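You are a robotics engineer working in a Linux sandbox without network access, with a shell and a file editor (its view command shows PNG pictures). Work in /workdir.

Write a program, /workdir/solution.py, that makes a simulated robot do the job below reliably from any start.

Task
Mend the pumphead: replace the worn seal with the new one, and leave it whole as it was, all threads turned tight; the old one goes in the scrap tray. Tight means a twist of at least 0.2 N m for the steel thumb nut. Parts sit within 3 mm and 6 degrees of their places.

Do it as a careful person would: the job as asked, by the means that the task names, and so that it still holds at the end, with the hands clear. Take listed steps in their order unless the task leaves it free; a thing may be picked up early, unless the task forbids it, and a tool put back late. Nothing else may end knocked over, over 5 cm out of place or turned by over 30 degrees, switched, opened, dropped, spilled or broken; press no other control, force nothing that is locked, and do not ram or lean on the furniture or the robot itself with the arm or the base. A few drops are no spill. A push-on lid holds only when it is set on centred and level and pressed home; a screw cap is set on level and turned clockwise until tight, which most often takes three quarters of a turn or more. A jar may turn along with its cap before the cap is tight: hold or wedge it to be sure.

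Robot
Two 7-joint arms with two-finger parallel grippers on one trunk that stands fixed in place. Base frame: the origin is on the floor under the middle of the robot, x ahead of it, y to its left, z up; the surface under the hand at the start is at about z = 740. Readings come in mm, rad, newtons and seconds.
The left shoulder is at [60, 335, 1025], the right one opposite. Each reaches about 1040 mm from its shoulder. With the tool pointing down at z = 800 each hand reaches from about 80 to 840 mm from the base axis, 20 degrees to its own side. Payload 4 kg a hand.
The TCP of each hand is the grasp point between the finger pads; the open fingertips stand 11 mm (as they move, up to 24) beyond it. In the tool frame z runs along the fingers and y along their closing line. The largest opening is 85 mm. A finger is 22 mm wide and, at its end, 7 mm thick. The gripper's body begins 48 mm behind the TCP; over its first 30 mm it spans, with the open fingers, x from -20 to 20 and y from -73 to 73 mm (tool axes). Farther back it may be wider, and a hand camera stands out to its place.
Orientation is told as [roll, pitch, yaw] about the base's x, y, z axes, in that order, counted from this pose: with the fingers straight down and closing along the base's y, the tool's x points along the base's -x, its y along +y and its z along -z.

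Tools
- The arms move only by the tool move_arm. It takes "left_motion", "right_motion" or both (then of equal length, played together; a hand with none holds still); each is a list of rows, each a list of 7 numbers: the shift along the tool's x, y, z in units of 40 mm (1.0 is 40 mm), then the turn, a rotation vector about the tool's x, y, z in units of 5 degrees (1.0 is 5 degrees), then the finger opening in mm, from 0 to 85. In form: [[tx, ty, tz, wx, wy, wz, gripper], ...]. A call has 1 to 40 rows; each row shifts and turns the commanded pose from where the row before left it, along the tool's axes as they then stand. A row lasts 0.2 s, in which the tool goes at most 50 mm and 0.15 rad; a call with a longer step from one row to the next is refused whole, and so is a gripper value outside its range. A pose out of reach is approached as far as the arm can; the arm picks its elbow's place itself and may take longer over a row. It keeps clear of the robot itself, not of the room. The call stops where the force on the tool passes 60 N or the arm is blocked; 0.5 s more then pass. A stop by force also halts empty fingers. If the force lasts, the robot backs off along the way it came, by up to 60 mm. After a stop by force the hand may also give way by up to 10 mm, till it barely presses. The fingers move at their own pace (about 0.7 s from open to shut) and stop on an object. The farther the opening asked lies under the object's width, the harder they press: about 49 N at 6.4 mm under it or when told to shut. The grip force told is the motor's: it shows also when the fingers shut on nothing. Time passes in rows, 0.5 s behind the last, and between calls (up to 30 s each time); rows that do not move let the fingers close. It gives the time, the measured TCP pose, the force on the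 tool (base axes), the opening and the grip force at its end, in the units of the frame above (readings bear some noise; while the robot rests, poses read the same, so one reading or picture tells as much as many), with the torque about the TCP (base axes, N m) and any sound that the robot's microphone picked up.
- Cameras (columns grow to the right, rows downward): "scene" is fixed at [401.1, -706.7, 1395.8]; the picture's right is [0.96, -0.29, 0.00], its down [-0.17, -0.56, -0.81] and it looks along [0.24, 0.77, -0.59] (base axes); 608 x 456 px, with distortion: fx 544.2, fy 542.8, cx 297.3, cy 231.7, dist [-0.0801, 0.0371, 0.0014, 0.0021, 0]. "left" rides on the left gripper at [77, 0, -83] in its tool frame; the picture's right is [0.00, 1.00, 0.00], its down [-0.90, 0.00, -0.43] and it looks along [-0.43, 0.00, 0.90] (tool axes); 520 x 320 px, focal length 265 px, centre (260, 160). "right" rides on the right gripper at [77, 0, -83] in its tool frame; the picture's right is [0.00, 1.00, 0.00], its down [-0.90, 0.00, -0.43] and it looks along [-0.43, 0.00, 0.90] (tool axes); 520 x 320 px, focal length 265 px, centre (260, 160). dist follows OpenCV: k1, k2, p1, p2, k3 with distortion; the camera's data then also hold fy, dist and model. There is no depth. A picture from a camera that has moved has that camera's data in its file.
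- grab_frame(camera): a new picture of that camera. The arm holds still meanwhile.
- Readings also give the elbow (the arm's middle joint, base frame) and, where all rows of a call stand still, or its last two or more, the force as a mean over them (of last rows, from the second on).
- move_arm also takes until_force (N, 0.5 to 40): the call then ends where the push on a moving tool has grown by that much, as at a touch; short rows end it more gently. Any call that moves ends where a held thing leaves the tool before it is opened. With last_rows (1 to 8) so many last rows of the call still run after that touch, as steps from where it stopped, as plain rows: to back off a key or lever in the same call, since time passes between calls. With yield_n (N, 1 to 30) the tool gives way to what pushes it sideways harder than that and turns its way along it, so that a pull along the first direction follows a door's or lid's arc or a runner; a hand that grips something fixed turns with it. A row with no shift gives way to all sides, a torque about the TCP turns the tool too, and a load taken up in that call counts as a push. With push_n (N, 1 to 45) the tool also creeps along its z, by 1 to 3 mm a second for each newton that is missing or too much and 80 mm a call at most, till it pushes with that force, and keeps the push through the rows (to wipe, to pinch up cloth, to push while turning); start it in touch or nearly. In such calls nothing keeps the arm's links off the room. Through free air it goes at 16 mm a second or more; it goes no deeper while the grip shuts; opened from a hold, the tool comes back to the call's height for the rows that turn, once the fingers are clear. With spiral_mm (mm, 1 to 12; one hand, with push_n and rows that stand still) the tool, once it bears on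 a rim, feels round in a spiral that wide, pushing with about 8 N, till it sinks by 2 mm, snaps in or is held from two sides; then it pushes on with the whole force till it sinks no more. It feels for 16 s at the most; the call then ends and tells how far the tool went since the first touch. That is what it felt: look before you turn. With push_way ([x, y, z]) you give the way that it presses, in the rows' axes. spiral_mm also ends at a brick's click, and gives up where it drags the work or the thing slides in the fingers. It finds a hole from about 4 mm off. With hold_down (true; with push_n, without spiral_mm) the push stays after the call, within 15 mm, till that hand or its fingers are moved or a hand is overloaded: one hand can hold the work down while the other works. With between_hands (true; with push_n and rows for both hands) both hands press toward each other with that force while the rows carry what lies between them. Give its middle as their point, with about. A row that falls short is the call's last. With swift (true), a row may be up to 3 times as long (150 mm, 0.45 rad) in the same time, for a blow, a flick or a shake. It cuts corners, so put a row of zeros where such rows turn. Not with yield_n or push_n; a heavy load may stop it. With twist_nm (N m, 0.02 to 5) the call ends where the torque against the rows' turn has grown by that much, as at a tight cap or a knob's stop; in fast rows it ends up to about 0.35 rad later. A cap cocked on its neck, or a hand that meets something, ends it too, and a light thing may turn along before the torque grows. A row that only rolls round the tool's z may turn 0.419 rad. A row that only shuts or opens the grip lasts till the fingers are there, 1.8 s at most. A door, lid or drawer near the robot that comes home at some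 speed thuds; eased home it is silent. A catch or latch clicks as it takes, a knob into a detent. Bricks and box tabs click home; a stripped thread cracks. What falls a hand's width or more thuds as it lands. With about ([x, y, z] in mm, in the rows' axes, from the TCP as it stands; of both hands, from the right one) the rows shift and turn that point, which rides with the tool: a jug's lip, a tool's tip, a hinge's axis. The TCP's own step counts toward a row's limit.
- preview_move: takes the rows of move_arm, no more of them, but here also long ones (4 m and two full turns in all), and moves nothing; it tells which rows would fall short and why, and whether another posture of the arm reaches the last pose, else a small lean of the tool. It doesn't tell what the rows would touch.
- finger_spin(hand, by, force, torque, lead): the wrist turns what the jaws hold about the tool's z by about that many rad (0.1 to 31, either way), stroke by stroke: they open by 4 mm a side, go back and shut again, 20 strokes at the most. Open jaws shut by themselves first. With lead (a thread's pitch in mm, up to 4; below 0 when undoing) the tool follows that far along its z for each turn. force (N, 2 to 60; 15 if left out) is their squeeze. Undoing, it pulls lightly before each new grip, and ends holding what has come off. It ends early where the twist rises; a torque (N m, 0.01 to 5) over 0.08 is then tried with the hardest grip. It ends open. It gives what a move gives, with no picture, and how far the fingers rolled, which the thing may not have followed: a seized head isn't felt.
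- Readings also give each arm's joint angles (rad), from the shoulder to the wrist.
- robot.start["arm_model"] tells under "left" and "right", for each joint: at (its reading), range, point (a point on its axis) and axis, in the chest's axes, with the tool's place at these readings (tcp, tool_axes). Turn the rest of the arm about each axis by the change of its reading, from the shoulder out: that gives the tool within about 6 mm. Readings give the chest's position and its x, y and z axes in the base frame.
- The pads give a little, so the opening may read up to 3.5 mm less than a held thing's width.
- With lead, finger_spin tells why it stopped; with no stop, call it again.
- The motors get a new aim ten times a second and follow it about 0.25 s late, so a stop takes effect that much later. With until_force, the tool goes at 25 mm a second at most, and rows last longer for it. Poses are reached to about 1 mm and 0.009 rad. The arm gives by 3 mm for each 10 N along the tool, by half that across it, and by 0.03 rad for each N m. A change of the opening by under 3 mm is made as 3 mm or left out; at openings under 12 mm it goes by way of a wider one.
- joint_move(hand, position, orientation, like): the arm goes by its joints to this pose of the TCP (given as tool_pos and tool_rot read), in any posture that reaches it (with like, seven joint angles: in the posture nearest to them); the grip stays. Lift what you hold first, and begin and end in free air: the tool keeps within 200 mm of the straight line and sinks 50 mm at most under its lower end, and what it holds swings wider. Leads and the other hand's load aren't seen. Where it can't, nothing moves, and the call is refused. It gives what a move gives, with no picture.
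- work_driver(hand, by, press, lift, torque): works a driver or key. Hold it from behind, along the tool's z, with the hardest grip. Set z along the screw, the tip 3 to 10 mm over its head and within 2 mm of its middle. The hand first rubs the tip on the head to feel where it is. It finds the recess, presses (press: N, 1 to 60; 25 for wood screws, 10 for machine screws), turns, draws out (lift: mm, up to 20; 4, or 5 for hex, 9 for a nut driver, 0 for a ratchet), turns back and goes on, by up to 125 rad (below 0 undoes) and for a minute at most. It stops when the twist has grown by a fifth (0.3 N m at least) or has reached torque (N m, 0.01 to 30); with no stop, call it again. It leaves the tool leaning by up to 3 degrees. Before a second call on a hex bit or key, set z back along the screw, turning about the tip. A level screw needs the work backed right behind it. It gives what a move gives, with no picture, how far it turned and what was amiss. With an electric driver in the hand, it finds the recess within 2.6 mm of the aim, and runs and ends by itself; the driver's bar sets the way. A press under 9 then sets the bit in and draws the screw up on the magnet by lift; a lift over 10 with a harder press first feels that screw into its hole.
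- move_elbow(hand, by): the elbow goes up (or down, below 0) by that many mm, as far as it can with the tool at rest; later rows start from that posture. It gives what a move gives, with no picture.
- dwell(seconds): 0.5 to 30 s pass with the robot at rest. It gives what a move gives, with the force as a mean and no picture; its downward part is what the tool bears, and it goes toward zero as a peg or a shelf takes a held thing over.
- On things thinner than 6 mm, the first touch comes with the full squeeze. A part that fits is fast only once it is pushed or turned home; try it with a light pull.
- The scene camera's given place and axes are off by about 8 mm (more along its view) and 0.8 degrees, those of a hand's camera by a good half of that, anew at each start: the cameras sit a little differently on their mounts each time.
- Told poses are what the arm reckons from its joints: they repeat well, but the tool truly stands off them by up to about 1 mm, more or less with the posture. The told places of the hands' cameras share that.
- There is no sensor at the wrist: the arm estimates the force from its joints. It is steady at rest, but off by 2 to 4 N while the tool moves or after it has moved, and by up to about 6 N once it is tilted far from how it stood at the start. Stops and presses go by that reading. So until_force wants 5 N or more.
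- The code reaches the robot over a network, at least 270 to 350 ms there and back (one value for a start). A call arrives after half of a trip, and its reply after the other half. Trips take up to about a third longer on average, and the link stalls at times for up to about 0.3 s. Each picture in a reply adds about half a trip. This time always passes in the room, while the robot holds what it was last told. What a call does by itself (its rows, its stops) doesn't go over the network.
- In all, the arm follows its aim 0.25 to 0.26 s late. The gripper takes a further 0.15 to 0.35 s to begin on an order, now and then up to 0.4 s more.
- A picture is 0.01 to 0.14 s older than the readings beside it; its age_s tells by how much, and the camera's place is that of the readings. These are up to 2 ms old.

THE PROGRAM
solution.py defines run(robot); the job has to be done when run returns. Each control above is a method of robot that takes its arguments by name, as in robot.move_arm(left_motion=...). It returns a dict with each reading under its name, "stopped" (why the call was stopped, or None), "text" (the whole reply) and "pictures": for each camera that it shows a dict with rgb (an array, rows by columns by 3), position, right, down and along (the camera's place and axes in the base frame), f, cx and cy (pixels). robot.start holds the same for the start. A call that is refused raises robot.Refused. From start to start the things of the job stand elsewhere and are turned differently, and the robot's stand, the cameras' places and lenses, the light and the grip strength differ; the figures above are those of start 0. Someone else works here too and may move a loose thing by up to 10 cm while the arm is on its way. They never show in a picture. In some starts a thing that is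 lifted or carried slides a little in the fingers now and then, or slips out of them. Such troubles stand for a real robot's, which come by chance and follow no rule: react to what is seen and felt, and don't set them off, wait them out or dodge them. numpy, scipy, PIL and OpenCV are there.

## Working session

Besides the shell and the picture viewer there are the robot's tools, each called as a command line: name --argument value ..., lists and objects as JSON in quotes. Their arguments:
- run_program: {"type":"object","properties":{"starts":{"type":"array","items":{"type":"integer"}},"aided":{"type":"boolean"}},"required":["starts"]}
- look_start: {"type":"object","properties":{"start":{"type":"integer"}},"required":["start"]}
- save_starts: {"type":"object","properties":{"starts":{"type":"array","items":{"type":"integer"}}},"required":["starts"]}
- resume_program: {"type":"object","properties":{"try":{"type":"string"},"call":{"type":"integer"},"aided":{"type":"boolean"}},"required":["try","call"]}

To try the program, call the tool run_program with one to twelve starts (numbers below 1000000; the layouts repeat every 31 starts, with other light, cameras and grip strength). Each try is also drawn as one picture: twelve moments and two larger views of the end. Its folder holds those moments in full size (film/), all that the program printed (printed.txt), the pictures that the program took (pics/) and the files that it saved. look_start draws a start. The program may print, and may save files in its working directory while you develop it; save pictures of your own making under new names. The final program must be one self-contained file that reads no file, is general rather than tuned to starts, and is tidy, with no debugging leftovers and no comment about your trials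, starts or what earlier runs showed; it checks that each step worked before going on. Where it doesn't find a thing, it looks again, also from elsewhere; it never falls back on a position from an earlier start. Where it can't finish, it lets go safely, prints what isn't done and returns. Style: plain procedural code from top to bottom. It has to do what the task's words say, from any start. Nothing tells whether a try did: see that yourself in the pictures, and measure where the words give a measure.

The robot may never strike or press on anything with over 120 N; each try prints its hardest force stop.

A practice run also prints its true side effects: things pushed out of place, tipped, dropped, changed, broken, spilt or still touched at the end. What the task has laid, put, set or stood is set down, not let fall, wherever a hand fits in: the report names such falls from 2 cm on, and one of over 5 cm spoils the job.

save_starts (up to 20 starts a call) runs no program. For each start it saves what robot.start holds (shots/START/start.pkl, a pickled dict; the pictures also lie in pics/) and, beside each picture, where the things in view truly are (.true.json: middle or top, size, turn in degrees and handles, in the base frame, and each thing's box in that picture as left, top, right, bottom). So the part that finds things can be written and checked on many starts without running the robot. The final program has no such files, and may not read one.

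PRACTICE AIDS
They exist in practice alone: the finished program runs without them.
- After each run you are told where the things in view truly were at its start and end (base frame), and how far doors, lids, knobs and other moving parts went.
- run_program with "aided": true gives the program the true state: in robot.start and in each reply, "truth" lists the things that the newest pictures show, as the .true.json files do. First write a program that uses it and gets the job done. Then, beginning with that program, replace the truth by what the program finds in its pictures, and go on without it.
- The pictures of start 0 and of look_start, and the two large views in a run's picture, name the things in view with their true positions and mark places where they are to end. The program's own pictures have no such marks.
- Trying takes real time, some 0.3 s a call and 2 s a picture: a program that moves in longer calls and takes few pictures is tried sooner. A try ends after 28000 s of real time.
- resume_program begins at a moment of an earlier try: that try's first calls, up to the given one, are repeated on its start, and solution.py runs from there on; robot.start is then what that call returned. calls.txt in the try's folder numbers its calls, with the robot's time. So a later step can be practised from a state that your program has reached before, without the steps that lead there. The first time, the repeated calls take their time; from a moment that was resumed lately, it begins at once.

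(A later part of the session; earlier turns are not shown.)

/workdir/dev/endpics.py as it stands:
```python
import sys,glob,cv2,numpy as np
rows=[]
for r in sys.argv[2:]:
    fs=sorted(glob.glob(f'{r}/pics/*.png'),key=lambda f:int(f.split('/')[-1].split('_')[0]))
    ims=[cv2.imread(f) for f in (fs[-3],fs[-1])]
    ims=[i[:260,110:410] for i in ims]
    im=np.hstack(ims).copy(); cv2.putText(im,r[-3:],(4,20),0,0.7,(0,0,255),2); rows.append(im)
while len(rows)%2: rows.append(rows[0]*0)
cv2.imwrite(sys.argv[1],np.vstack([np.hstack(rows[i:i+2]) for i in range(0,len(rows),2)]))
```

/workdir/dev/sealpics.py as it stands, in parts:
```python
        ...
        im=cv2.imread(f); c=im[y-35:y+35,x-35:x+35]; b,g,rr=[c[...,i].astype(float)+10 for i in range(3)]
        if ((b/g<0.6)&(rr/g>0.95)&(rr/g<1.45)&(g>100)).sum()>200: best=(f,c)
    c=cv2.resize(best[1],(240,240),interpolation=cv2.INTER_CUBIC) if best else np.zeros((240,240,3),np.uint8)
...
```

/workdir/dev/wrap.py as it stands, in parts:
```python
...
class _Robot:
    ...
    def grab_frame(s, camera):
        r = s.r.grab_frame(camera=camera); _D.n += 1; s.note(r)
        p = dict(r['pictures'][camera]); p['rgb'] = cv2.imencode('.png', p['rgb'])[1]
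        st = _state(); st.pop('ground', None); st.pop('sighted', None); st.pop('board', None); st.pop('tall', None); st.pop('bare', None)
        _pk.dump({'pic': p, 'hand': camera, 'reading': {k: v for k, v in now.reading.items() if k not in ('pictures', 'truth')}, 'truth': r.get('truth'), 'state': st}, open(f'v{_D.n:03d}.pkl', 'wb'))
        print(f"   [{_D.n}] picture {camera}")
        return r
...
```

View /workdir/dev/o.png

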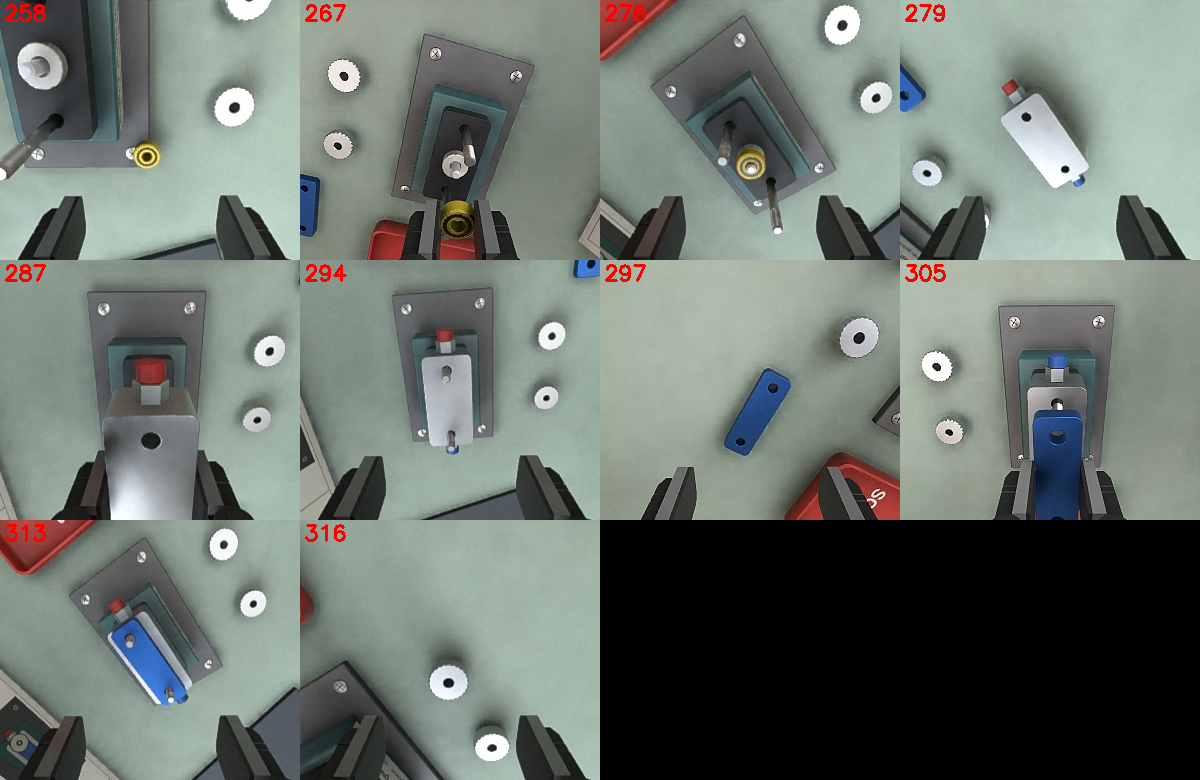

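run_program --starts '[241,242,243,244,245,246,247,248,249,250,251,252]'

```text
start 241: the program ran to its end; ended at 1303 s after 510 calls; force stops 0; side effects: none; picture: runs/044_start241/film.png
truly, at the start (base frame, mm): wash housing middle [638.0, 50.0, 789.0], turned -90.0 degrees; seal middle [464.0, 236.0, 744.0], turned 76.0 degrees; steel head block middle [638.0, 50.0, 811.0], turned -90.0 degrees; clamp bar middle [638.0, 50.0, 830.0], turned -90.0 degrees; steel thumb nut middle [638.0, 75.0, 842.0], turned -90.0 degrees; steel thumb nut middle [638.0, 25.0, 842.0], turned -90.0 degrees; scrap top [651.0, -174.0, 744.0], turned -95.0 degrees; dark parts board middle [664.0, 263.0, 746.0], turned -97.0 degrees; scrap tray middle [651.0, -174.0, 751.0], turned -95.0 degrees
truly, at the end (base frame, mm): wash housing middle [638.0, 50.0, 789.0], turned -90.0 degrees; steel head block middle [638.0, 51.0, 811.0], turned -90.0 degrees; clamp bar middle [638.0, 51.0, 830.0], turned -90.0 degrees; steel thumb nut middle [638.0, 75.0, 842.0], turned -176.0 degrees; steel thumb nut middle [638.0, 25.0, 842.0], turned -157.0 degrees; worn seal middle [652.0, -176.0, 748.0], turned -71.0 degrees; scrap top [651.0, -175.0, 744.0], turned -95.0 degrees; red fitting middle [452.0, 687.0, 747.0], turned 90.0 degrees; dark parts board middle [664.0, 263.0, 746.0], turned -97.0 degrees; manifold lid middle [638.0, -760.0, 768.0], turned 180.0 degrees; scrap tray middle [651.0, -175.0, 751.0], turned -95.0 degrees
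The new seal: the fingers did not close on it.
The seal is replaced, the nuts are tight and the worn seal lies in the scrap tray.

start 242: the program ran to its end; ended at 1103 s after 452 calls; force stops 0; side effects: none; picture: runs/044_start242/film.png
truly, at the start (base frame, mm): wash housing middle [688.0, -100.0, 789.0], turned -90.0 degrees; seal middle [615.0, 185.0, 752.0], turned -51.0 degrees; steel head block middle [688.0, -100.0, 811.0], turned -90.0 degrees; clamp bar middle [688.0, -100.0, 830.0], turned -90.0 degrees; steel thumb nut middle [688.0, -75.0, 842.0], turned -90.0 degrees; steel thumb nut middle [688.0, -125.0, 842.0], turned -90.0 degrees; scrap top [529.0, -170.0, 744.0], turned 164.0 degrees; scrap tray middle [529.0, -170.0, 751.0], turned 164.0 degrees; dark parts board middle [620.0, 136.0, 746.0], turned -86.0 degrees
truly, at the end (base frame, mm): wash housing middle [688.0, -100.0, 789.0], turned -90.0 degrees; seal middle [688.0, -100.0, 808.0], turned -63.0 degrees; steel head block middle [688.0, -99.0, 811.0], turned -90.0 degrees; clamp bar middle [688.0, -99.0, 830.0], turned -90.0 degrees; steel thumb nut middle [688.0, -75.0, 842.0], turned -132.0 degrees; steel thumb nut middle [688.0, -125.0, 842.0], turned 101.0 degrees; worn seal middle [528.0, -171.0, 748.0], turned -45.0 degrees; scrap top [529.0, -170.0, 744.0], turned 164.0 degrees; red fitting middle [502.0, 537.0, 747.0], turned 90.0 degrees; scrap tray middle [529.0, -170.0, 751.0], turned 164.0 degrees
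The seal is replaced, the nuts are tight and the worn seal lies in the scrap tray.

start 243: the program ran to its end; ended at 1056 s after 450 calls; force stops 0; side effects: none; picture: runs/044_start243/film.png
truly, at the start (base frame, mm): wash housing middle [638.0, -150.0, 789.0], turned -90.0 degrees; seal middle [421.0, -90.0, 744.0], turned -95.0 degrees; steel head block middle [638.0, -150.0, 811.0], turned -90.0 degrees; clamp bar middle [638.0, -150.0, 830.0], turned -90.0 degrees; steel thumb nut middle [638.0, -125.0, 842.0], turned -90.0 degrees; steel thumb nut middle [638.0, -175.0, 842.0], turned -90.0 degrees; scrap top [490.0, -294.0, 744.0], turned 38.0 degrees; scrap tray middle [490.0, -294.0, 751.0], turned 38.0 degrees; dark parts board middle [560.0, 70.0, 746.0], turned -88.0 degrees
truly, at the end (base frame, mm): wash housing middle [638.0, -150.0, 789.0], turned -90.0 degrees; seal middle [638.0, -150.0, 808.0], turned -93.0 degrees; steel head block middle [638.0, -149.0, 811.0], turned -90.0 degrees; clamp bar middle [638.0, -149.0, 830.0], turned -90.0 degrees; steel thumb nut middle [638.0, -125.0, 842.0], turned -161.0 degrees; steel thumb nut middle [638.0, -175.0, 842.0], turned -70.0 degrees; worn seal middle [491.0, -294.0, 748.0], turned -105.0 degrees; scrap top [490.0, -294.0, 744.0], turned 38.0 degrees; scrap tray middle [490.0, -294.0, 751.0], turned 38.0 degrees
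The seal is replaced, the nuts are tight and the worn seal lies in the scrap tray.

start 244: the program ran to its end; ended at 1404 s after 528 calls; force stops 1, the hardest at 60 N; side effects: none; picture: runs/044_start244/film.png
truly, at the start (base frame, mm): wash housing middle [638.0, 50.0, 789.0], turned -90.0 degrees; seal middle [492.0, 157.0, 744.0], turned 138.0 degrees; steel head block middle [638.0, 50.0, 811.0], turned -90.0 degrees; clamp bar middle [638.0, 50.0, 830.0], turned -90.0 degrees; steel thumb nut middle [638.0, 75.0, 842.0], turned -90.0 degrees; steel thumb nut middle [638.0, 25.0, 842.0], turned -90.0 degrees; scrap top [717.0, -100.0, 744.0], turned -95.0 degrees; dark parts board middle [594.0, 288.0, 746.0], turned -83.0 degrees; scrap tray middle [717.0, -100.0, 751.0], turned -95.0 degrees
truly, at the end (base frame, mm): wash housing middle [639.0, 50.0, 789.0], turned -90.0 degrees; steel head block middle [638.0, 50.0, 811.0], turned -90.0 degrees; clamp bar middle [638.0, 50.0, 830.0], turned -90.0 degrees; steel thumb nut middle [638.0, 75.0, 842.0], turned 169.0 degrees; steel thumb nut middle [638.0, 25.0, 842.0], turned -119.0 degrees; worn seal middle [717.0, -100.0, 748.0], turned -66.0 degrees; scrap top [717.0, -100.0, 744.0], turned -95.0 degrees; dark parts board middle [594.0, 288.0, 746.0], turned -83.0 degrees; manifold lid middle [638.0, -760.0, 768.0], turned 180.0 degrees
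The outlet nut: the arm was stopped: stopped in row 5 (left hand): the force on the tool passed its limit at 60 N (the readings are from after the stop); the commanded pose is now the measured one.
The seal is replaced, the nuts are tight and the worn seal lies in the scrap tray.

start 245: the program ran to its end; ended at 1215 s after 482 calls; force stops 0; side effects: none; picture: runs/044_start245/film.png
truly, at the start (base frame, mm): wash housing middle [638.0, 50.0, 789.0], turned -90.0 degrees; seal middle [437.0, 127.0, 744.0], turned 175.0 degrees; steel head block middle [638.0, 50.0, 811.0], turned -90.0 degrees; clamp bar middle [638.0, 50.0, 830.0], turned -90.0 degrees; steel thumb nut middle [638.0, 75.0, 842.0], turned -90.0 degrees; steel thumb nut middle [638.0, 25.0, 842.0], turned -90.0 degrees; scrap top [635.0, -129.0, 744.0], turned -87.0 degrees; scrap tray middle [635.0, -129.0, 751.0], turned -87.0 degrees; dark parts board middle [557.0, 301.0, 746.0], turned -116.0 degrees
truly, at the end (base frame, mm): wash housing middle [638.0, 50.0, 789.0], turned -90.0 degrees; steel head block middle [638.0, 51.0, 811.0], turned -89.0 degrees; clamp bar middle [638.0, 50.0, 830.0], turned -91.0 degrees; steel thumb nut middle [638.0, 75.0, 842.0], turned -178.0 degrees; steel thumb nut middle [638.0, 25.0, 842.0], turned 136.0 degrees; worn seal middle [634.0, -131.0, 748.0], turned -99.0 degrees; scrap top [635.0, -129.0, 744.0], turned -87.0 degrees; dark parts board middle [557.0, 301.0, 746.0], turned -116.0 degrees; manifold lid middle [638.0, -760.0, 768.0], turned 180.0 degrees
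The head block: the fingers did not close on it.
The seal is replaced, the nuts are tight and the worn seal lies in the scrap tray.

start 246: the program ran to its end; ended at 1306 s after 486 calls; force stops 0; side effects: none; picture: runs/044_start246/film.png
truly, at the start (base frame, mm): wash housing middle [688.0, 0.0, 789.0], turned -90.0 degrees; seal middle [500.0, 293.0, 744.0], turned -52.0 degrees; steel head block middle [688.0, 0.0, 811.0], turned -90.0 degrees; clamp bar middle [688.0, 0.0, 830.0], turned -90.0 degrees; steel thumb nut middle [688.0, 25.0, 842.0], turned -90.0 degrees; steel thumb nut middle [688.0, -25.0, 842.0], turned -90.0 degrees; scrap top [714.0, -142.0, 744.0], turned -79.0 degrees; scrap tray middle [714.0, -142.0, 751.0], turned -79.0 degrees; dark parts board middle [713.0, 203.0, 746.0], turned -80.0 degrees
truly, at the end (base frame, mm): wash housing middle [688.0, 0.0, 789.0], turned -90.0 degrees; steel head block middle [688.0, 1.0, 811.0], turned -90.0 degrees; clamp bar middle [688.0, 0.0, 830.0], turned -89.0 degrees; steel thumb nut middle [688.0, 25.0, 842.0], turned -154.0 degrees; steel thumb nut middle [688.0, -25.0, 842.0], turned -79.0 degrees; worn seal middle [716.0, -154.0, 753.0], turned 171.0 degrees; scrap top [714.0, -142.0, 744.0], turned -79.0 degrees
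The worn seal: it slipped out of the fingers.
The seal is replaced, the nuts are tight and the worn seal lies in the scrap tray.

start 247: the program ran to its end; ended at 1126 s after 464 calls; force stops 0; side effects: none; picture: runs/044_start247/film.png
truly, at the start (base frame, mm): wash housing middle [638.0, 50.0, 789.0], turned -90.0 degrees; seal middle [548.0, -20.0, 744.0], turned 102.0 degrees; steel head block middle [638.0, 50.0, 811.0], turned -90.0 degrees; clamp bar middle [638.0, 50.0, 830.0], turned -90.0 degrees; steel thumb nut middle [638.0, 75.0, 842.0], turned -90.0 degrees; steel thumb nut middle [638.0, 25.0, 842.0], turned -90.0 degrees; scrap top [595.0, -138.0, 744.0], turned -81.0 degrees; scrap tray middle [595.0, -138.0, 751.0], turned -81.0 degrees; dark parts board middle [661.0, 230.0, 746.0], turned -95.0 degrees
truly, at the end (base frame, mm): wash housing middle [638.0, 50.0, 789.0], turned -90.0 degrees; steel head block middle [638.0, 50.0, 811.0], turned -90.0 degrees; clamp bar middle [638.0, 50.0, 830.0], turned 90.0 degrees; steel thumb nut middle [638.0, 75.0, 842.0], turned 167.0 degrees; steel thumb nut middle [638.0, 25.0, 842.0], turned -122.0 degrees; worn seal middle [596.0, -138.0, 748.0], turned -96.0 degrees; scrap top [595.0, -138.0, 744.0], turned -81.0 degrees; dark parts board middle [661.0, 230.0, 746.0], turned -95.0 degrees; manifold lid middle [638.0, -760.0, 768.0], turned -180.0 degrees
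The clamp bar: the fingers did not close on it.
The seal is replaced, the nuts are tight and the worn seal lies in the scrap tray.

start 248: the program ran to its end; ended at 1123 s after 448 calls; force stops 0; side effects: none; picture: runs/044_start248/film.png
truly, at the start (base frame, mm): wash housing middle [688.0, -50.0, 789.0], turned -90.0 degrees; seal middle [540.0, 94.0, 744.0], turned -150.0 degrees; steel head block middle [688.0, -50.0, 811.0], turned -90.0 degrees; clamp bar middle [688.0, -50.0, 830.0], turned -90.0 degrees; steel thumb nut middle [688.0, -25.0, 842.0], turned -90.0 degrees; steel thumb nut middle [688.0, -75.0, 842.0], turned -90.0 degrees; scrap top [725.0, -233.0, 744.0], turned -79.0 degrees; dark parts board middle [690.0, 191.0, 746.0], turned -97.0 degrees; scrap tray middle [725.0, -233.0, 751.0], turned -79.0 degrees
truly, at the end (base frame, mm): wash housing middle [688.0, -50.0, 789.0], turned -90.0 degrees; seal middle [688.0, -50.0, 808.0], turned -164.0 degrees; steel head block middle [689.0, -49.0, 811.0], turned -90.0 degrees; steel thumb nut middle [688.0, -25.0, 842.0], turned -173.0 degrees
The seal is replaced, the nuts are tight and the worn seal lies in the scrap tray.

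start 249: the program ran to its end; ended at 1143 s after 463 calls; force stops 0; side effects: none; picture: runs/044_start249/film.png
truly, at the start (base frame, mm): wash housing middle [688.0, 50.0, 789.0], turned -90.0 degrees; seal middle [587.0, 384.0, 744.0], turned -98.0 degrees; steel head block middle [688.0, 50.0, 811.0], turned -90.0 degrees; clamp bar middle [688.0, 50.0, 830.0], turned -90.0 degrees; steel thumb nut middle [688.0, 75.0, 842.0], turned -90.0 degrees; steel thumb nut middle [688.0, 25.0, 842.0], turned -90.0 degrees; scrap top [668.0, -173.0, 744.0], turned -108.0 degrees; scrap tray middle [668.0, -173.0, 751.0], turned -108.0 degrees
truly, at the end (base frame, mm): wash housing middle [688.0, 50.0, 789.0], turned -90.0 degrees; steel head block middle [687.0, 50.0, 811.0], turned -90.0 degrees; clamp bar middle [688.0, 50.0, 830.0], turned -90.0 degrees; steel thumb nut middle [688.0, 75.0, 842.0], turned -157.0 degrees; steel thumb nut middle [688.0, 25.0, 842.0], turned 138.0 degrees; worn seal middle [675.0, -187.0, 748.0], turned -44.0 degrees; scrap top [669.0, -173.0, 744.0], turned -108.0 degrees; dark parts board middle [719.0, 308.0, 746.0], turned -92.0 degrees
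The seal is replaced, the nuts are tight and the worn seal lies in the scrap tray.

start 250: the program ran to its end; ended at 1158 s after 462 calls; force stops 0; side effects: none; picture: runs/044_start250/film.png
truly, at the start (base frame, mm): wash housing middle [688.0, -100.0, 789.0], turned -90.0 degrees; seal middle [747.0, 271.0, 744.0], turned -177.0 degrees; steel head block middle [688.0, -100.0, 811.0], turned -90.0 degrees; clamp bar middle [688.0, -100.0, 830.0], turned -90.0 degrees; steel thumb nut middle [688.0, -75.0, 842.0], turned -90.0 degrees; steel thumb nut middle [688.0, -125.0, 842.0], turned -90.0 degrees; scrap top [683.0, -316.0, 744.0], turned -73.0 degrees; dark parts board middle [634.0, 114.0, 746.0], turned -110.0 degrees
truly, at the end (base frame, mm): seal middle [688.0, -100.0, 808.0], turned 169.0 degrees; worn seal middle [683.0, -315.0, 748.0], turned -90.0 degrees; scrap top [683.0, -316.0, 744.0], turned -73.0 degrees; scrap tray middle [683.0, -316.0, 751.0], turned -73.0 degrees
The seal is replaced, the nuts are tight and the worn seal lies in the scrap tray.

start 251: the program ran to its end; ended at 1110 s after 454 calls; force stops 0; side effects: none; picture: runs/044_start251/film.png
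truly, at the start (base frame, mm): wash housing middle [638.0, 150.0, 789.0], turned -90.0 degrees; seal middle [745.0, 174.0, 744.0], turned 38.0 degrees; steel head block middle [638.0, 150.0, 811.0], turned -90.0 degrees; clamp bar middle [638.0, 150.0, 830.0], turned -90.0 degrees; steel thumb nut middle [638.0, 175.0, 842.0], turned -90.0 degrees; steel thumb nut middle [638.0, 125.0, 842.0], turned -90.0 degrees; scrap top [672.0, -69.0, 744.0], turned -54.0 degrees; dark parts board middle [535.0, 335.0, 746.0], turned -85.0 degrees
truly, at the end (base frame, mm): wash housing middle [638.0, 150.0, 789.0], turned -90.0 degrees; steel head block middle [638.0, 150.0, 811.0], turned -90.0 degrees; clamp bar middle [637.0, 150.0, 830.0], turned -90.0 degrees; steel thumb nut middle [638.0, 175.0, 842.0], turned 14.0 degrees; steel thumb nut middle [638.0, 125.0, 842.0], turned 124.0 degrees; worn seal middle [674.0, -68.0, 748.0], turned -76.0 degrees; scrap top [672.0, -69.0, 744.0], turned -54.0 degrees; dark parts board middle [535.0, 335.0, 746.0], turned -85.0 degrees; manifold lid middle [638.0, -660.0, 768.0], turned -180.0 degrees; red fitting middle [452.0, 787.0, 747.0], turned 90.0 degrees
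The seal is replaced, the nuts are tight and the worn seal lies in the scrap tray.

start 252: the program ran to its end; ended at 1373 s after 527 calls; force stops 0; side effects: none; picture: runs/044_start252/film.png
truly, at the start (base frame, mm): wash housing middle [638.0, 50.0, 789.0], turned -90.0 degrees; seal middle [682.0, 241.0, 752.0], turned -39.0 degrees; steel head block middle [638.0, 50.0, 811.0], turned -90.0 degrees; clamp bar middle [638.0, 50.0, 830.0], turned -90.0 degrees; steel thumb nut middle [638.0, 75.0, 842.0], turned -90.0 degrees; steel thumb nut middle [638.0, 25.0, 842.0], turned -90.0 degrees; scrap top [611.0, -172.0, 744.0], turned -86.0 degrees; scrap tray middle [611.0, -172.0, 751.0], turned -86.0 degrees; dark parts board middle [664.0, 294.0, 746.0], turned -107.0 degrees
truly, at the end (base frame, mm): wash housing middle [638.0, 50.0, 789.0], turned -90.0 degrees; steel head block middle [638.0, 50.0, 811.0], turned -90.0 degrees; clamp bar middle [639.0, 50.0, 830.0], turned -90.0 degrees; steel thumb nut middle [638.0, 75.0, 842.0], turned 124.0 degrees; steel thumb nut middle [638.0, 25.0, 842.0], turned -180.0 degrees; worn seal middle [610.0, -172.0, 748.0], turned -98.0 degrees; scrap top [611.0, -172.0, 744.0], turned -86.0 degrees; dark parts board middle [664.0, 294.0, 746.0], turned -107.0 degrees; scrap tray middle [611.0, -172.0, 751.0], turned -86.0 degrees; manifold lid middle [638.0, -760.0, 768.0], turned 180.0 degrees
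The clamp bar: it slipped out of the fingers.
The clamp bar: the fingers did not close on it.
The outlet nut: it slipped out of the fingers.
The seal is replaced, the nuts are tight and the worn seal lies in the scrap tray.
```

```bash
cd /workdir; python3 dev/endpics.py dev/end.png runs/044_*; sed -i 's/sum()>200/sum()>120/' dev/sealpics.py; python3 dev/sealpics.py dev/end2.png runs/044_*; grep -v "move_arm$" runs/044_start244/calls.txt | tail -32 | cut -c1-200; cat runs/044_start244/printed.txt | head; ls runs/044_start244/pics | grep png | tr '\n' ' '
```

```text
193 543.1 s grab_frame
200 562.1 s grab_frame
206 575.1 s grab_frame
209 584.1 s grab_frame
212 593.0 s grab_frame
219 610.2 s grab_frame
226 633.2 s grab_frame
228 636.0 s grab_frame
230 640.8 s grab_frame
233 655.4 s grab_frame
240 673.8 s grab_frame
248 692.8 s grab_frame
251 697.2 s grab_frame
258 713.7 s grab_frame
266 732.0 s grab_frame
269 740.6 s grab_frame
276 756.9 s grab_frame
284 777.3 s grab_frame
287 786.9 s grab_frame
290 811.1 s grab_frame
297 841.9 s grab_frame
307 875.9 s grab_frame
310 880.4 s grab_frame
313 890.1 s grab_frame
315 892.4 s grab_frame
359 1010.1 s grab_frame
439 1195.0 s grab_frame
442 1200.2 s grab_frame
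449 1217.1 s grab_frame
522 1385.7 s grab_frame
525 1397.5 s grab_frame
527 1399.6 s grab_frame
The outlet nut: the arm was stopped: stopped in row 5 (left hand): the force on the tool passed its limit at 60 N (the readings are from after the stop); the commanded pose is now the measured one.
The seal is replaced, the nuts are tight and the worn seal lies in the scrap tray.
000_left.png 000_right.png 000_scene.png 007_left.png 009_left.png 013_right.png 016_right.png 019_right.png 021_right.png 024_right.png 026_right.png 030_left.png 033_left.png 035_left.png 038_left.png 047_right.png 050_right.png 054_left.png 057_left.png 061_left.png 129_left.png 137_left.png 140_left.png 197_left.png 205_right.png 209_left.png 217_left.png 225_right.png 228_left.png 236_left.png 242_left.png 246_right.png 249_left.png 256_left.png 264_right.png 266_right.png 268_right.png 272_left.png 279_left.png 288_left.png 291_left.png 298_left.png 307_left.png 310_right.png 317_right.png 326_left.png 329_right.png 333_left.png 340_left.png 351_left.png 354_left.png 357_right.png 359_right.png 405_left.png 489_left.png 492_left.png 499_left.png 574_left.png 578_right.png 580_right.png 
```

View /workdir/dev/end.png

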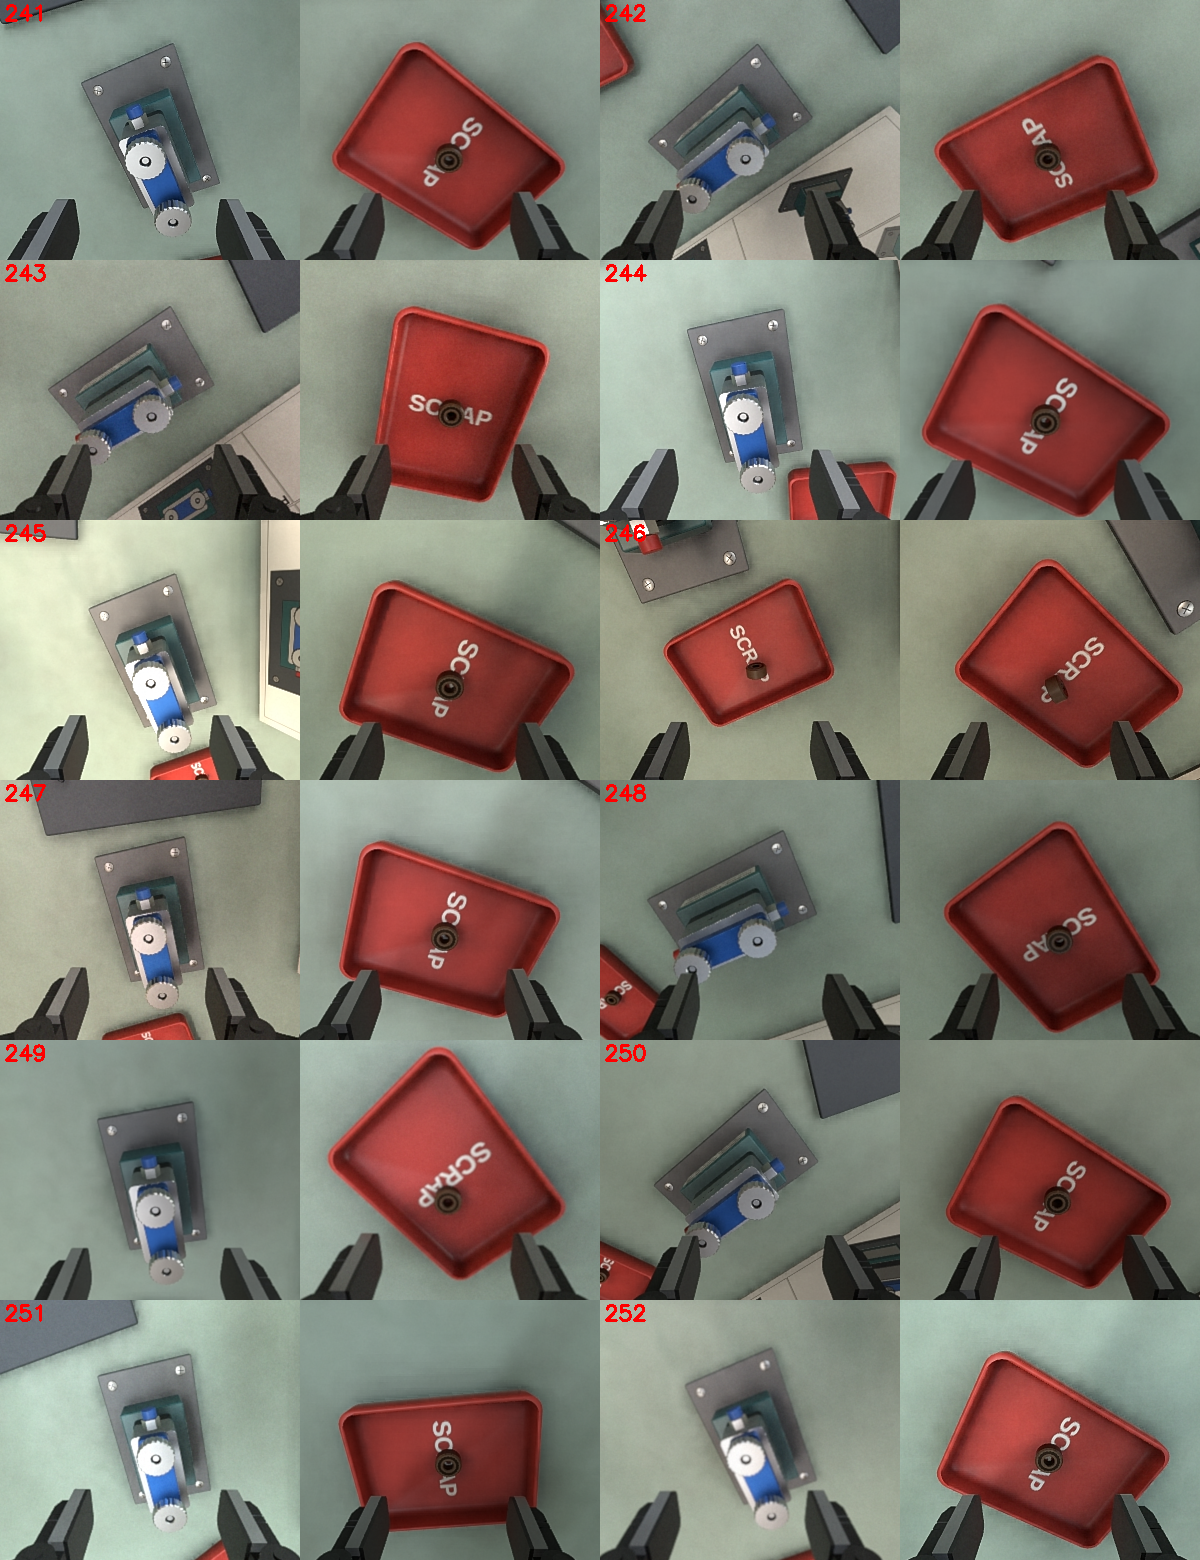

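View /workdir/dev/end2.png

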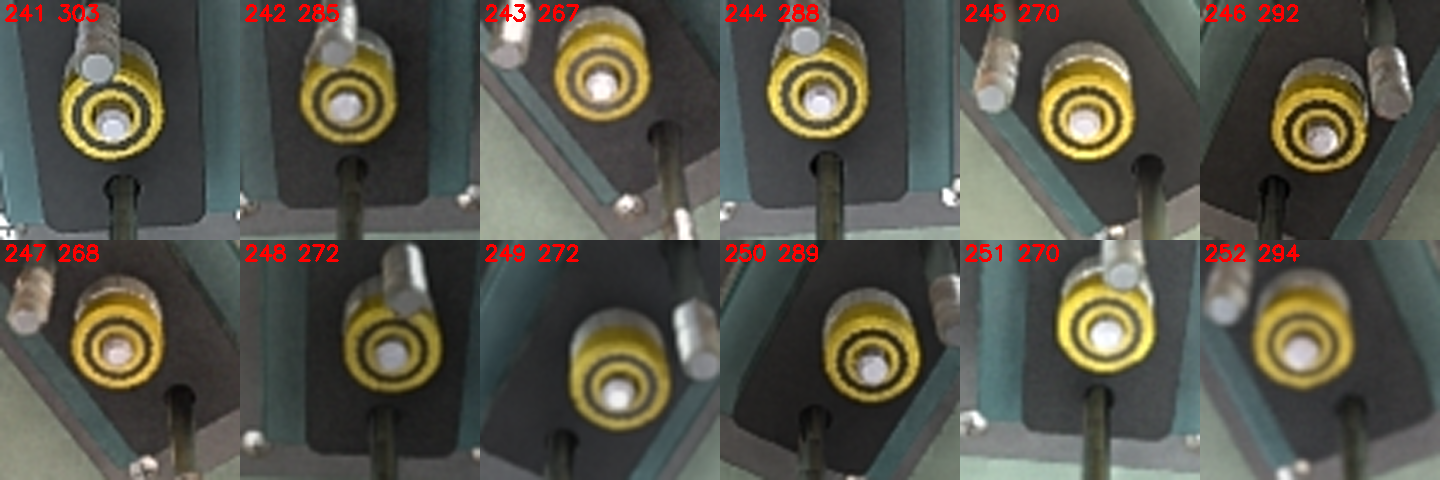

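```bash
cd /workdir; python3 - <<'E'
L=[l.split() for l in open('runs/044_start244/calls.txt') if l[0].isdigit()]
p=0;o=[]
for l in L:
    n,t=int(l[0]),float(l[1])
    if 284<=n<=452: o.append(f"{n}:{t-p:.1f}{'P' if 'grab' in l[3] else ''}")
    p=t
print(' '.join(o))
import glob,cv2,numpy as np,json
fs=[f'runs/044_start244/pics/{n}.png' for n in '326_left 329_right 333_left 340_left 351_left 354_left 357_right 359_right 405_left 489_left 492_left 499_left'.split()]
ims=[cv2.imread(f)[:290,90:430].copy() for f in fs]
for f,i in zip(fs,ims): cv2.putText(i,f.split('/')[-1][:5],(4,20),0,0.7,(0,0,255),2)
cv2.imwrite('dev/o.png',np.vstack([np.hstack(ims[i:i+4]) for i in range(0,len(ims),4)]))
E
head -3 runs/044_start244/calls.txt
```

```text
284:0.4P 285:4.5 286:4.7 287:0.4P 288:19.9 289:4.0 290:0.3P 291:17.8 292:1.3 293:3.3 294:1.9 295:2.1 296:4.0 297:0.4P 298:3.9 299:2.2 300:17.8 301:2.2 302:1.3 303:1.1 304:2.4 305:1.5 306:1.2 307:0.4P 308:2.6 309:1.5 310:0.4P 311:4.7 312:4.7 313:0.3P 314:1.9 315:0.4P 316:4.8 317:4.7 318:1.8 319:1.8 320:1.3 321:1.1 322:1.1 323:1.0 324:1.7 325:5.9 326:1.7 327:1.2 328:5.6 329:1.1 330:1.9 331:6.5 332:1.7 333:1.0 334:6.5 335:1.1 336:1.9 337:5.7 338:1.9 339:1.0 340:5.7 341:1.0 342:1.9 343:5.7 344:1.7 345:1.1 346:5.7 347:1.1 348:1.9 349:5.7 350:2.1 351:1.1 352:5.7 353:1.1 354:1.7 355:5.8 356:1.4 357:1.5 358:1.5 359:0.3P 360:3.0 361:2.7 362:2.1 363:1.4 364:1.1 365:1.0 366:1.0 367:1.9 368:1.1 369:7.6 370:2.2 371:1.0 372:5.8 373:1.1 374:1.8 375:1.1 376:6.7 377:2.0 378:1.0 379:5.8 380:1.1 381:1.8 382:5.7 383:1.9 384:1.1 385:5.6 386:1.1 387:1.9 388:5.6 389:2.5 390:1.2 391:5.8 392:1.0 393:1.9 394:7.6 395:1.7 396:1.0 397:6.0 398:1.2 399:1.7 400:3.1 401:1.5 402:1.7 403:1.0 404:3.0 405:1.1 406:2.1 407:5.7 408:1.7 409:1.0 410:5.9 411:1.0 412:1.9 413:5.6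 414:1.4 415:1.7 416:1.1 417:4.0 418:1.0 419:1.8 420:1.2 421:1.4 422:1.9 423:1.9 424:1.4 425:1.0 426:2.1 427:1.2 428:1.7 429:1.7 430:1.1 431:1.5 432:1.0 433:1.9 434:1.2 435:1.4 436:2.2 437:1.3 438:1.4 439:0.3P 440:2.5 441:2.3 442:0.4P 443:3.7 444:1.4 445:3.5 446:1.8 447:1.9 448:4.2 449:0.4P 450:3.3 451:2.4 452:3.0
1 3.1 s joint_move
2 6.1 s joint_move
3 7.2 s move_arm
```

View /workdir/dev/o.png

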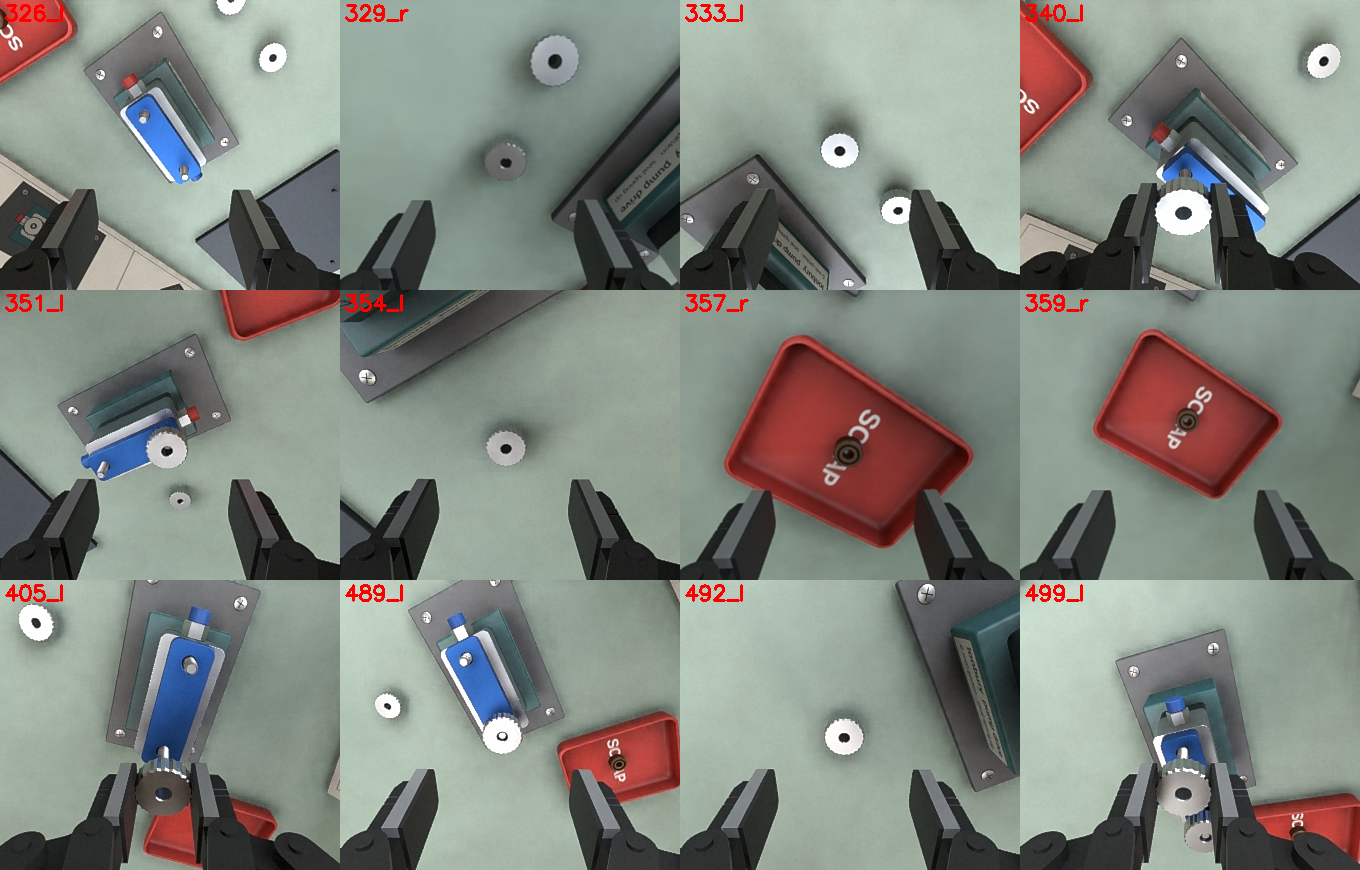

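```bash
cd /workdir; cat > solution.py <<'E'
def run(robot):
    print(robot.start["text"])
    robot.grab_frame(camera="left")
    robot.grab_frame(camera="scene")
E
```

```text
(no output)
```

resume_program --try "runs/044_start244" --call 304 --aided true

```text
start 244: the program ran to its end; ended at 874 s after 2 calls; force stops 1, the hardest at 60 N; side effects: ph nut1 is still touched; picture: runs/045_start244/film.png
truly, at the start (base frame, mm): wash housing middle [638.0, 50.0, 789.0], turned -90.0 degrees; seal middle [492.0, 157.0, 744.0], turned 138.0 degrees; steel head block middle [638.0, 50.0, 811.0], turned -90.0 degrees; clamp bar middle [638.0, 50.0, 830.0], turned -90.0 degrees; steel thumb nut middle [638.0, 75.0, 842.0], turned -90.0 degrees; steel thumb nut middle [638.0, 25.0, 842.0], turned -90.0 degrees; scrap top [717.0, -100.0, 744.0], turned -95.0 degrees; dark parts board middle [594.0, 288.0, 746.0], turned -83.0 degrees; scrap tray middle [717.0, -100.0, 751.0], turned -95.0 degrees
truly, at the end (base frame, mm): wash housing middle [639.0, 50.0, 789.0], turned -90.0 degrees; steel head block middle [638.0, 50.0, 811.0], turned -90.0 degrees; clamp bar middle [638.0, 50.0, 831.0], turned -90.0 degrees; steel thumb nut middle [530.0, 62.0, 747.0], turned -164.0 degrees; steel thumb nut middle [638.0, 25.0, 848.0], turned -114.0 degrees; scrap tray middle [717.0, -100.0, 751.0], turned -95.0 degrees; pump leaflet middle [865.0, 203.0, 873.0], turned -76.0 degrees; dark parts board middle [594.0, 288.0, 746.0], turned -83.0 degrees; manifold lid middle [638.0, -760.0, 768.0], turned 180.0 degrees
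clock: 872.8
left_tool_pos: [642.7, 31.2, 858.2]
left_tool_rot: [0.007, 0.007, 2.609]
left_contact_force: [-0.6, -1.9, 0.5]
left_torque: [0.13, 0.08, -0.04]
left_opening: 40.8
left_grip_force: 0.1
left_joint angles: [0.574, 0.993, 0.288, 0.876, -0.258, 1.295, 0.19]
left_elbow: [360.0, 143.2, 1252.9]
right_tool_pos: [450.6, -459.6, 1027.5]
right_tool_rot: [-0.004, -0.002, -1.044]
right_contact_force: [0.8, 0.7, 1.0]
right_torque: [-0.18, 0.17, -0.03]
right_opening: 60.9
right_grip_force: 0.1
right_joint angles: [-0.846, 0.354, -0.733, 1.585, 0.248, 1.299, 2.176]
right_elbow: [148.9, -441.0, 1421.0]
left joints allow a turn about the tool's z of: [3.142, -3.491]
chest position: [0.0, 0.2, 1024.8]
chest axes: [[1.0, 0.0, 0.0], [0.0, 1.0, 0.0], [0.0, 0.0, 1.0]]
stops so far: 1, the hardest at 60 N
stopped in row 5 (left hand): the force on the tool passed its limit at 60 N (the readings are from after the stop); the commanded pose is now the measured one
```

```bash
cd /workdir; cp dev/main_v10.py solution.py; ls -d runs/045*; ls runs/045*/pics | tail; cat runs/045*/printed.txt
```

```text
runs/045_start244
350_left.json
350_left.png
351_scene.json
351_scene.png
clock: 872.8
left_tool_pos: [642.7, 31.2, 858.2]
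left_tool_rot: [0.007, 0.007, 2.609]
left_contact_force: [-0.6, -1.9, 0.5]
left_torque: [0.13, 0.08, -0.04]
left_opening: 40.8
left_grip_force: 0.1
left_joint angles: [0.574, 0.993, 0.288, 0.876, -0.258, 1.295, 0.19]
left_elbow: [360.0, 143.2, 1252.9]
right_tool_pos: [450.6, -459.6, 1027.5]
right_tool_rot: [-0.004, -0.002, -1.044]
right_contact_force: [0.8, 0.7, 1.0]
right_torque: [-0.18, 0.17, -0.03]
right_opening: 60.9
right_grip_force: 0.1
right_joint angles: [-0.846, 0.354, -0.733, 1.585, 0.248, 1.299, 2.176]
right_elbow: [148.9, -441.0, 1421.0]
left joints allow a turn about the tool's z of: [3.142, -3.491]
chest position: [0.0, 0.2, 1024.8]
chest axes: [[1.0, 0.0, 0.0], [0.0, 1.0, 0.0], [0.0, 0.0, 1.0]]
stops so far: 1, the hardest at 60 N
stopped in row 5 (left hand): the force on the tool passed its limit at 60 N (the readings are from after the stop); the commanded pose is now the measured one
```

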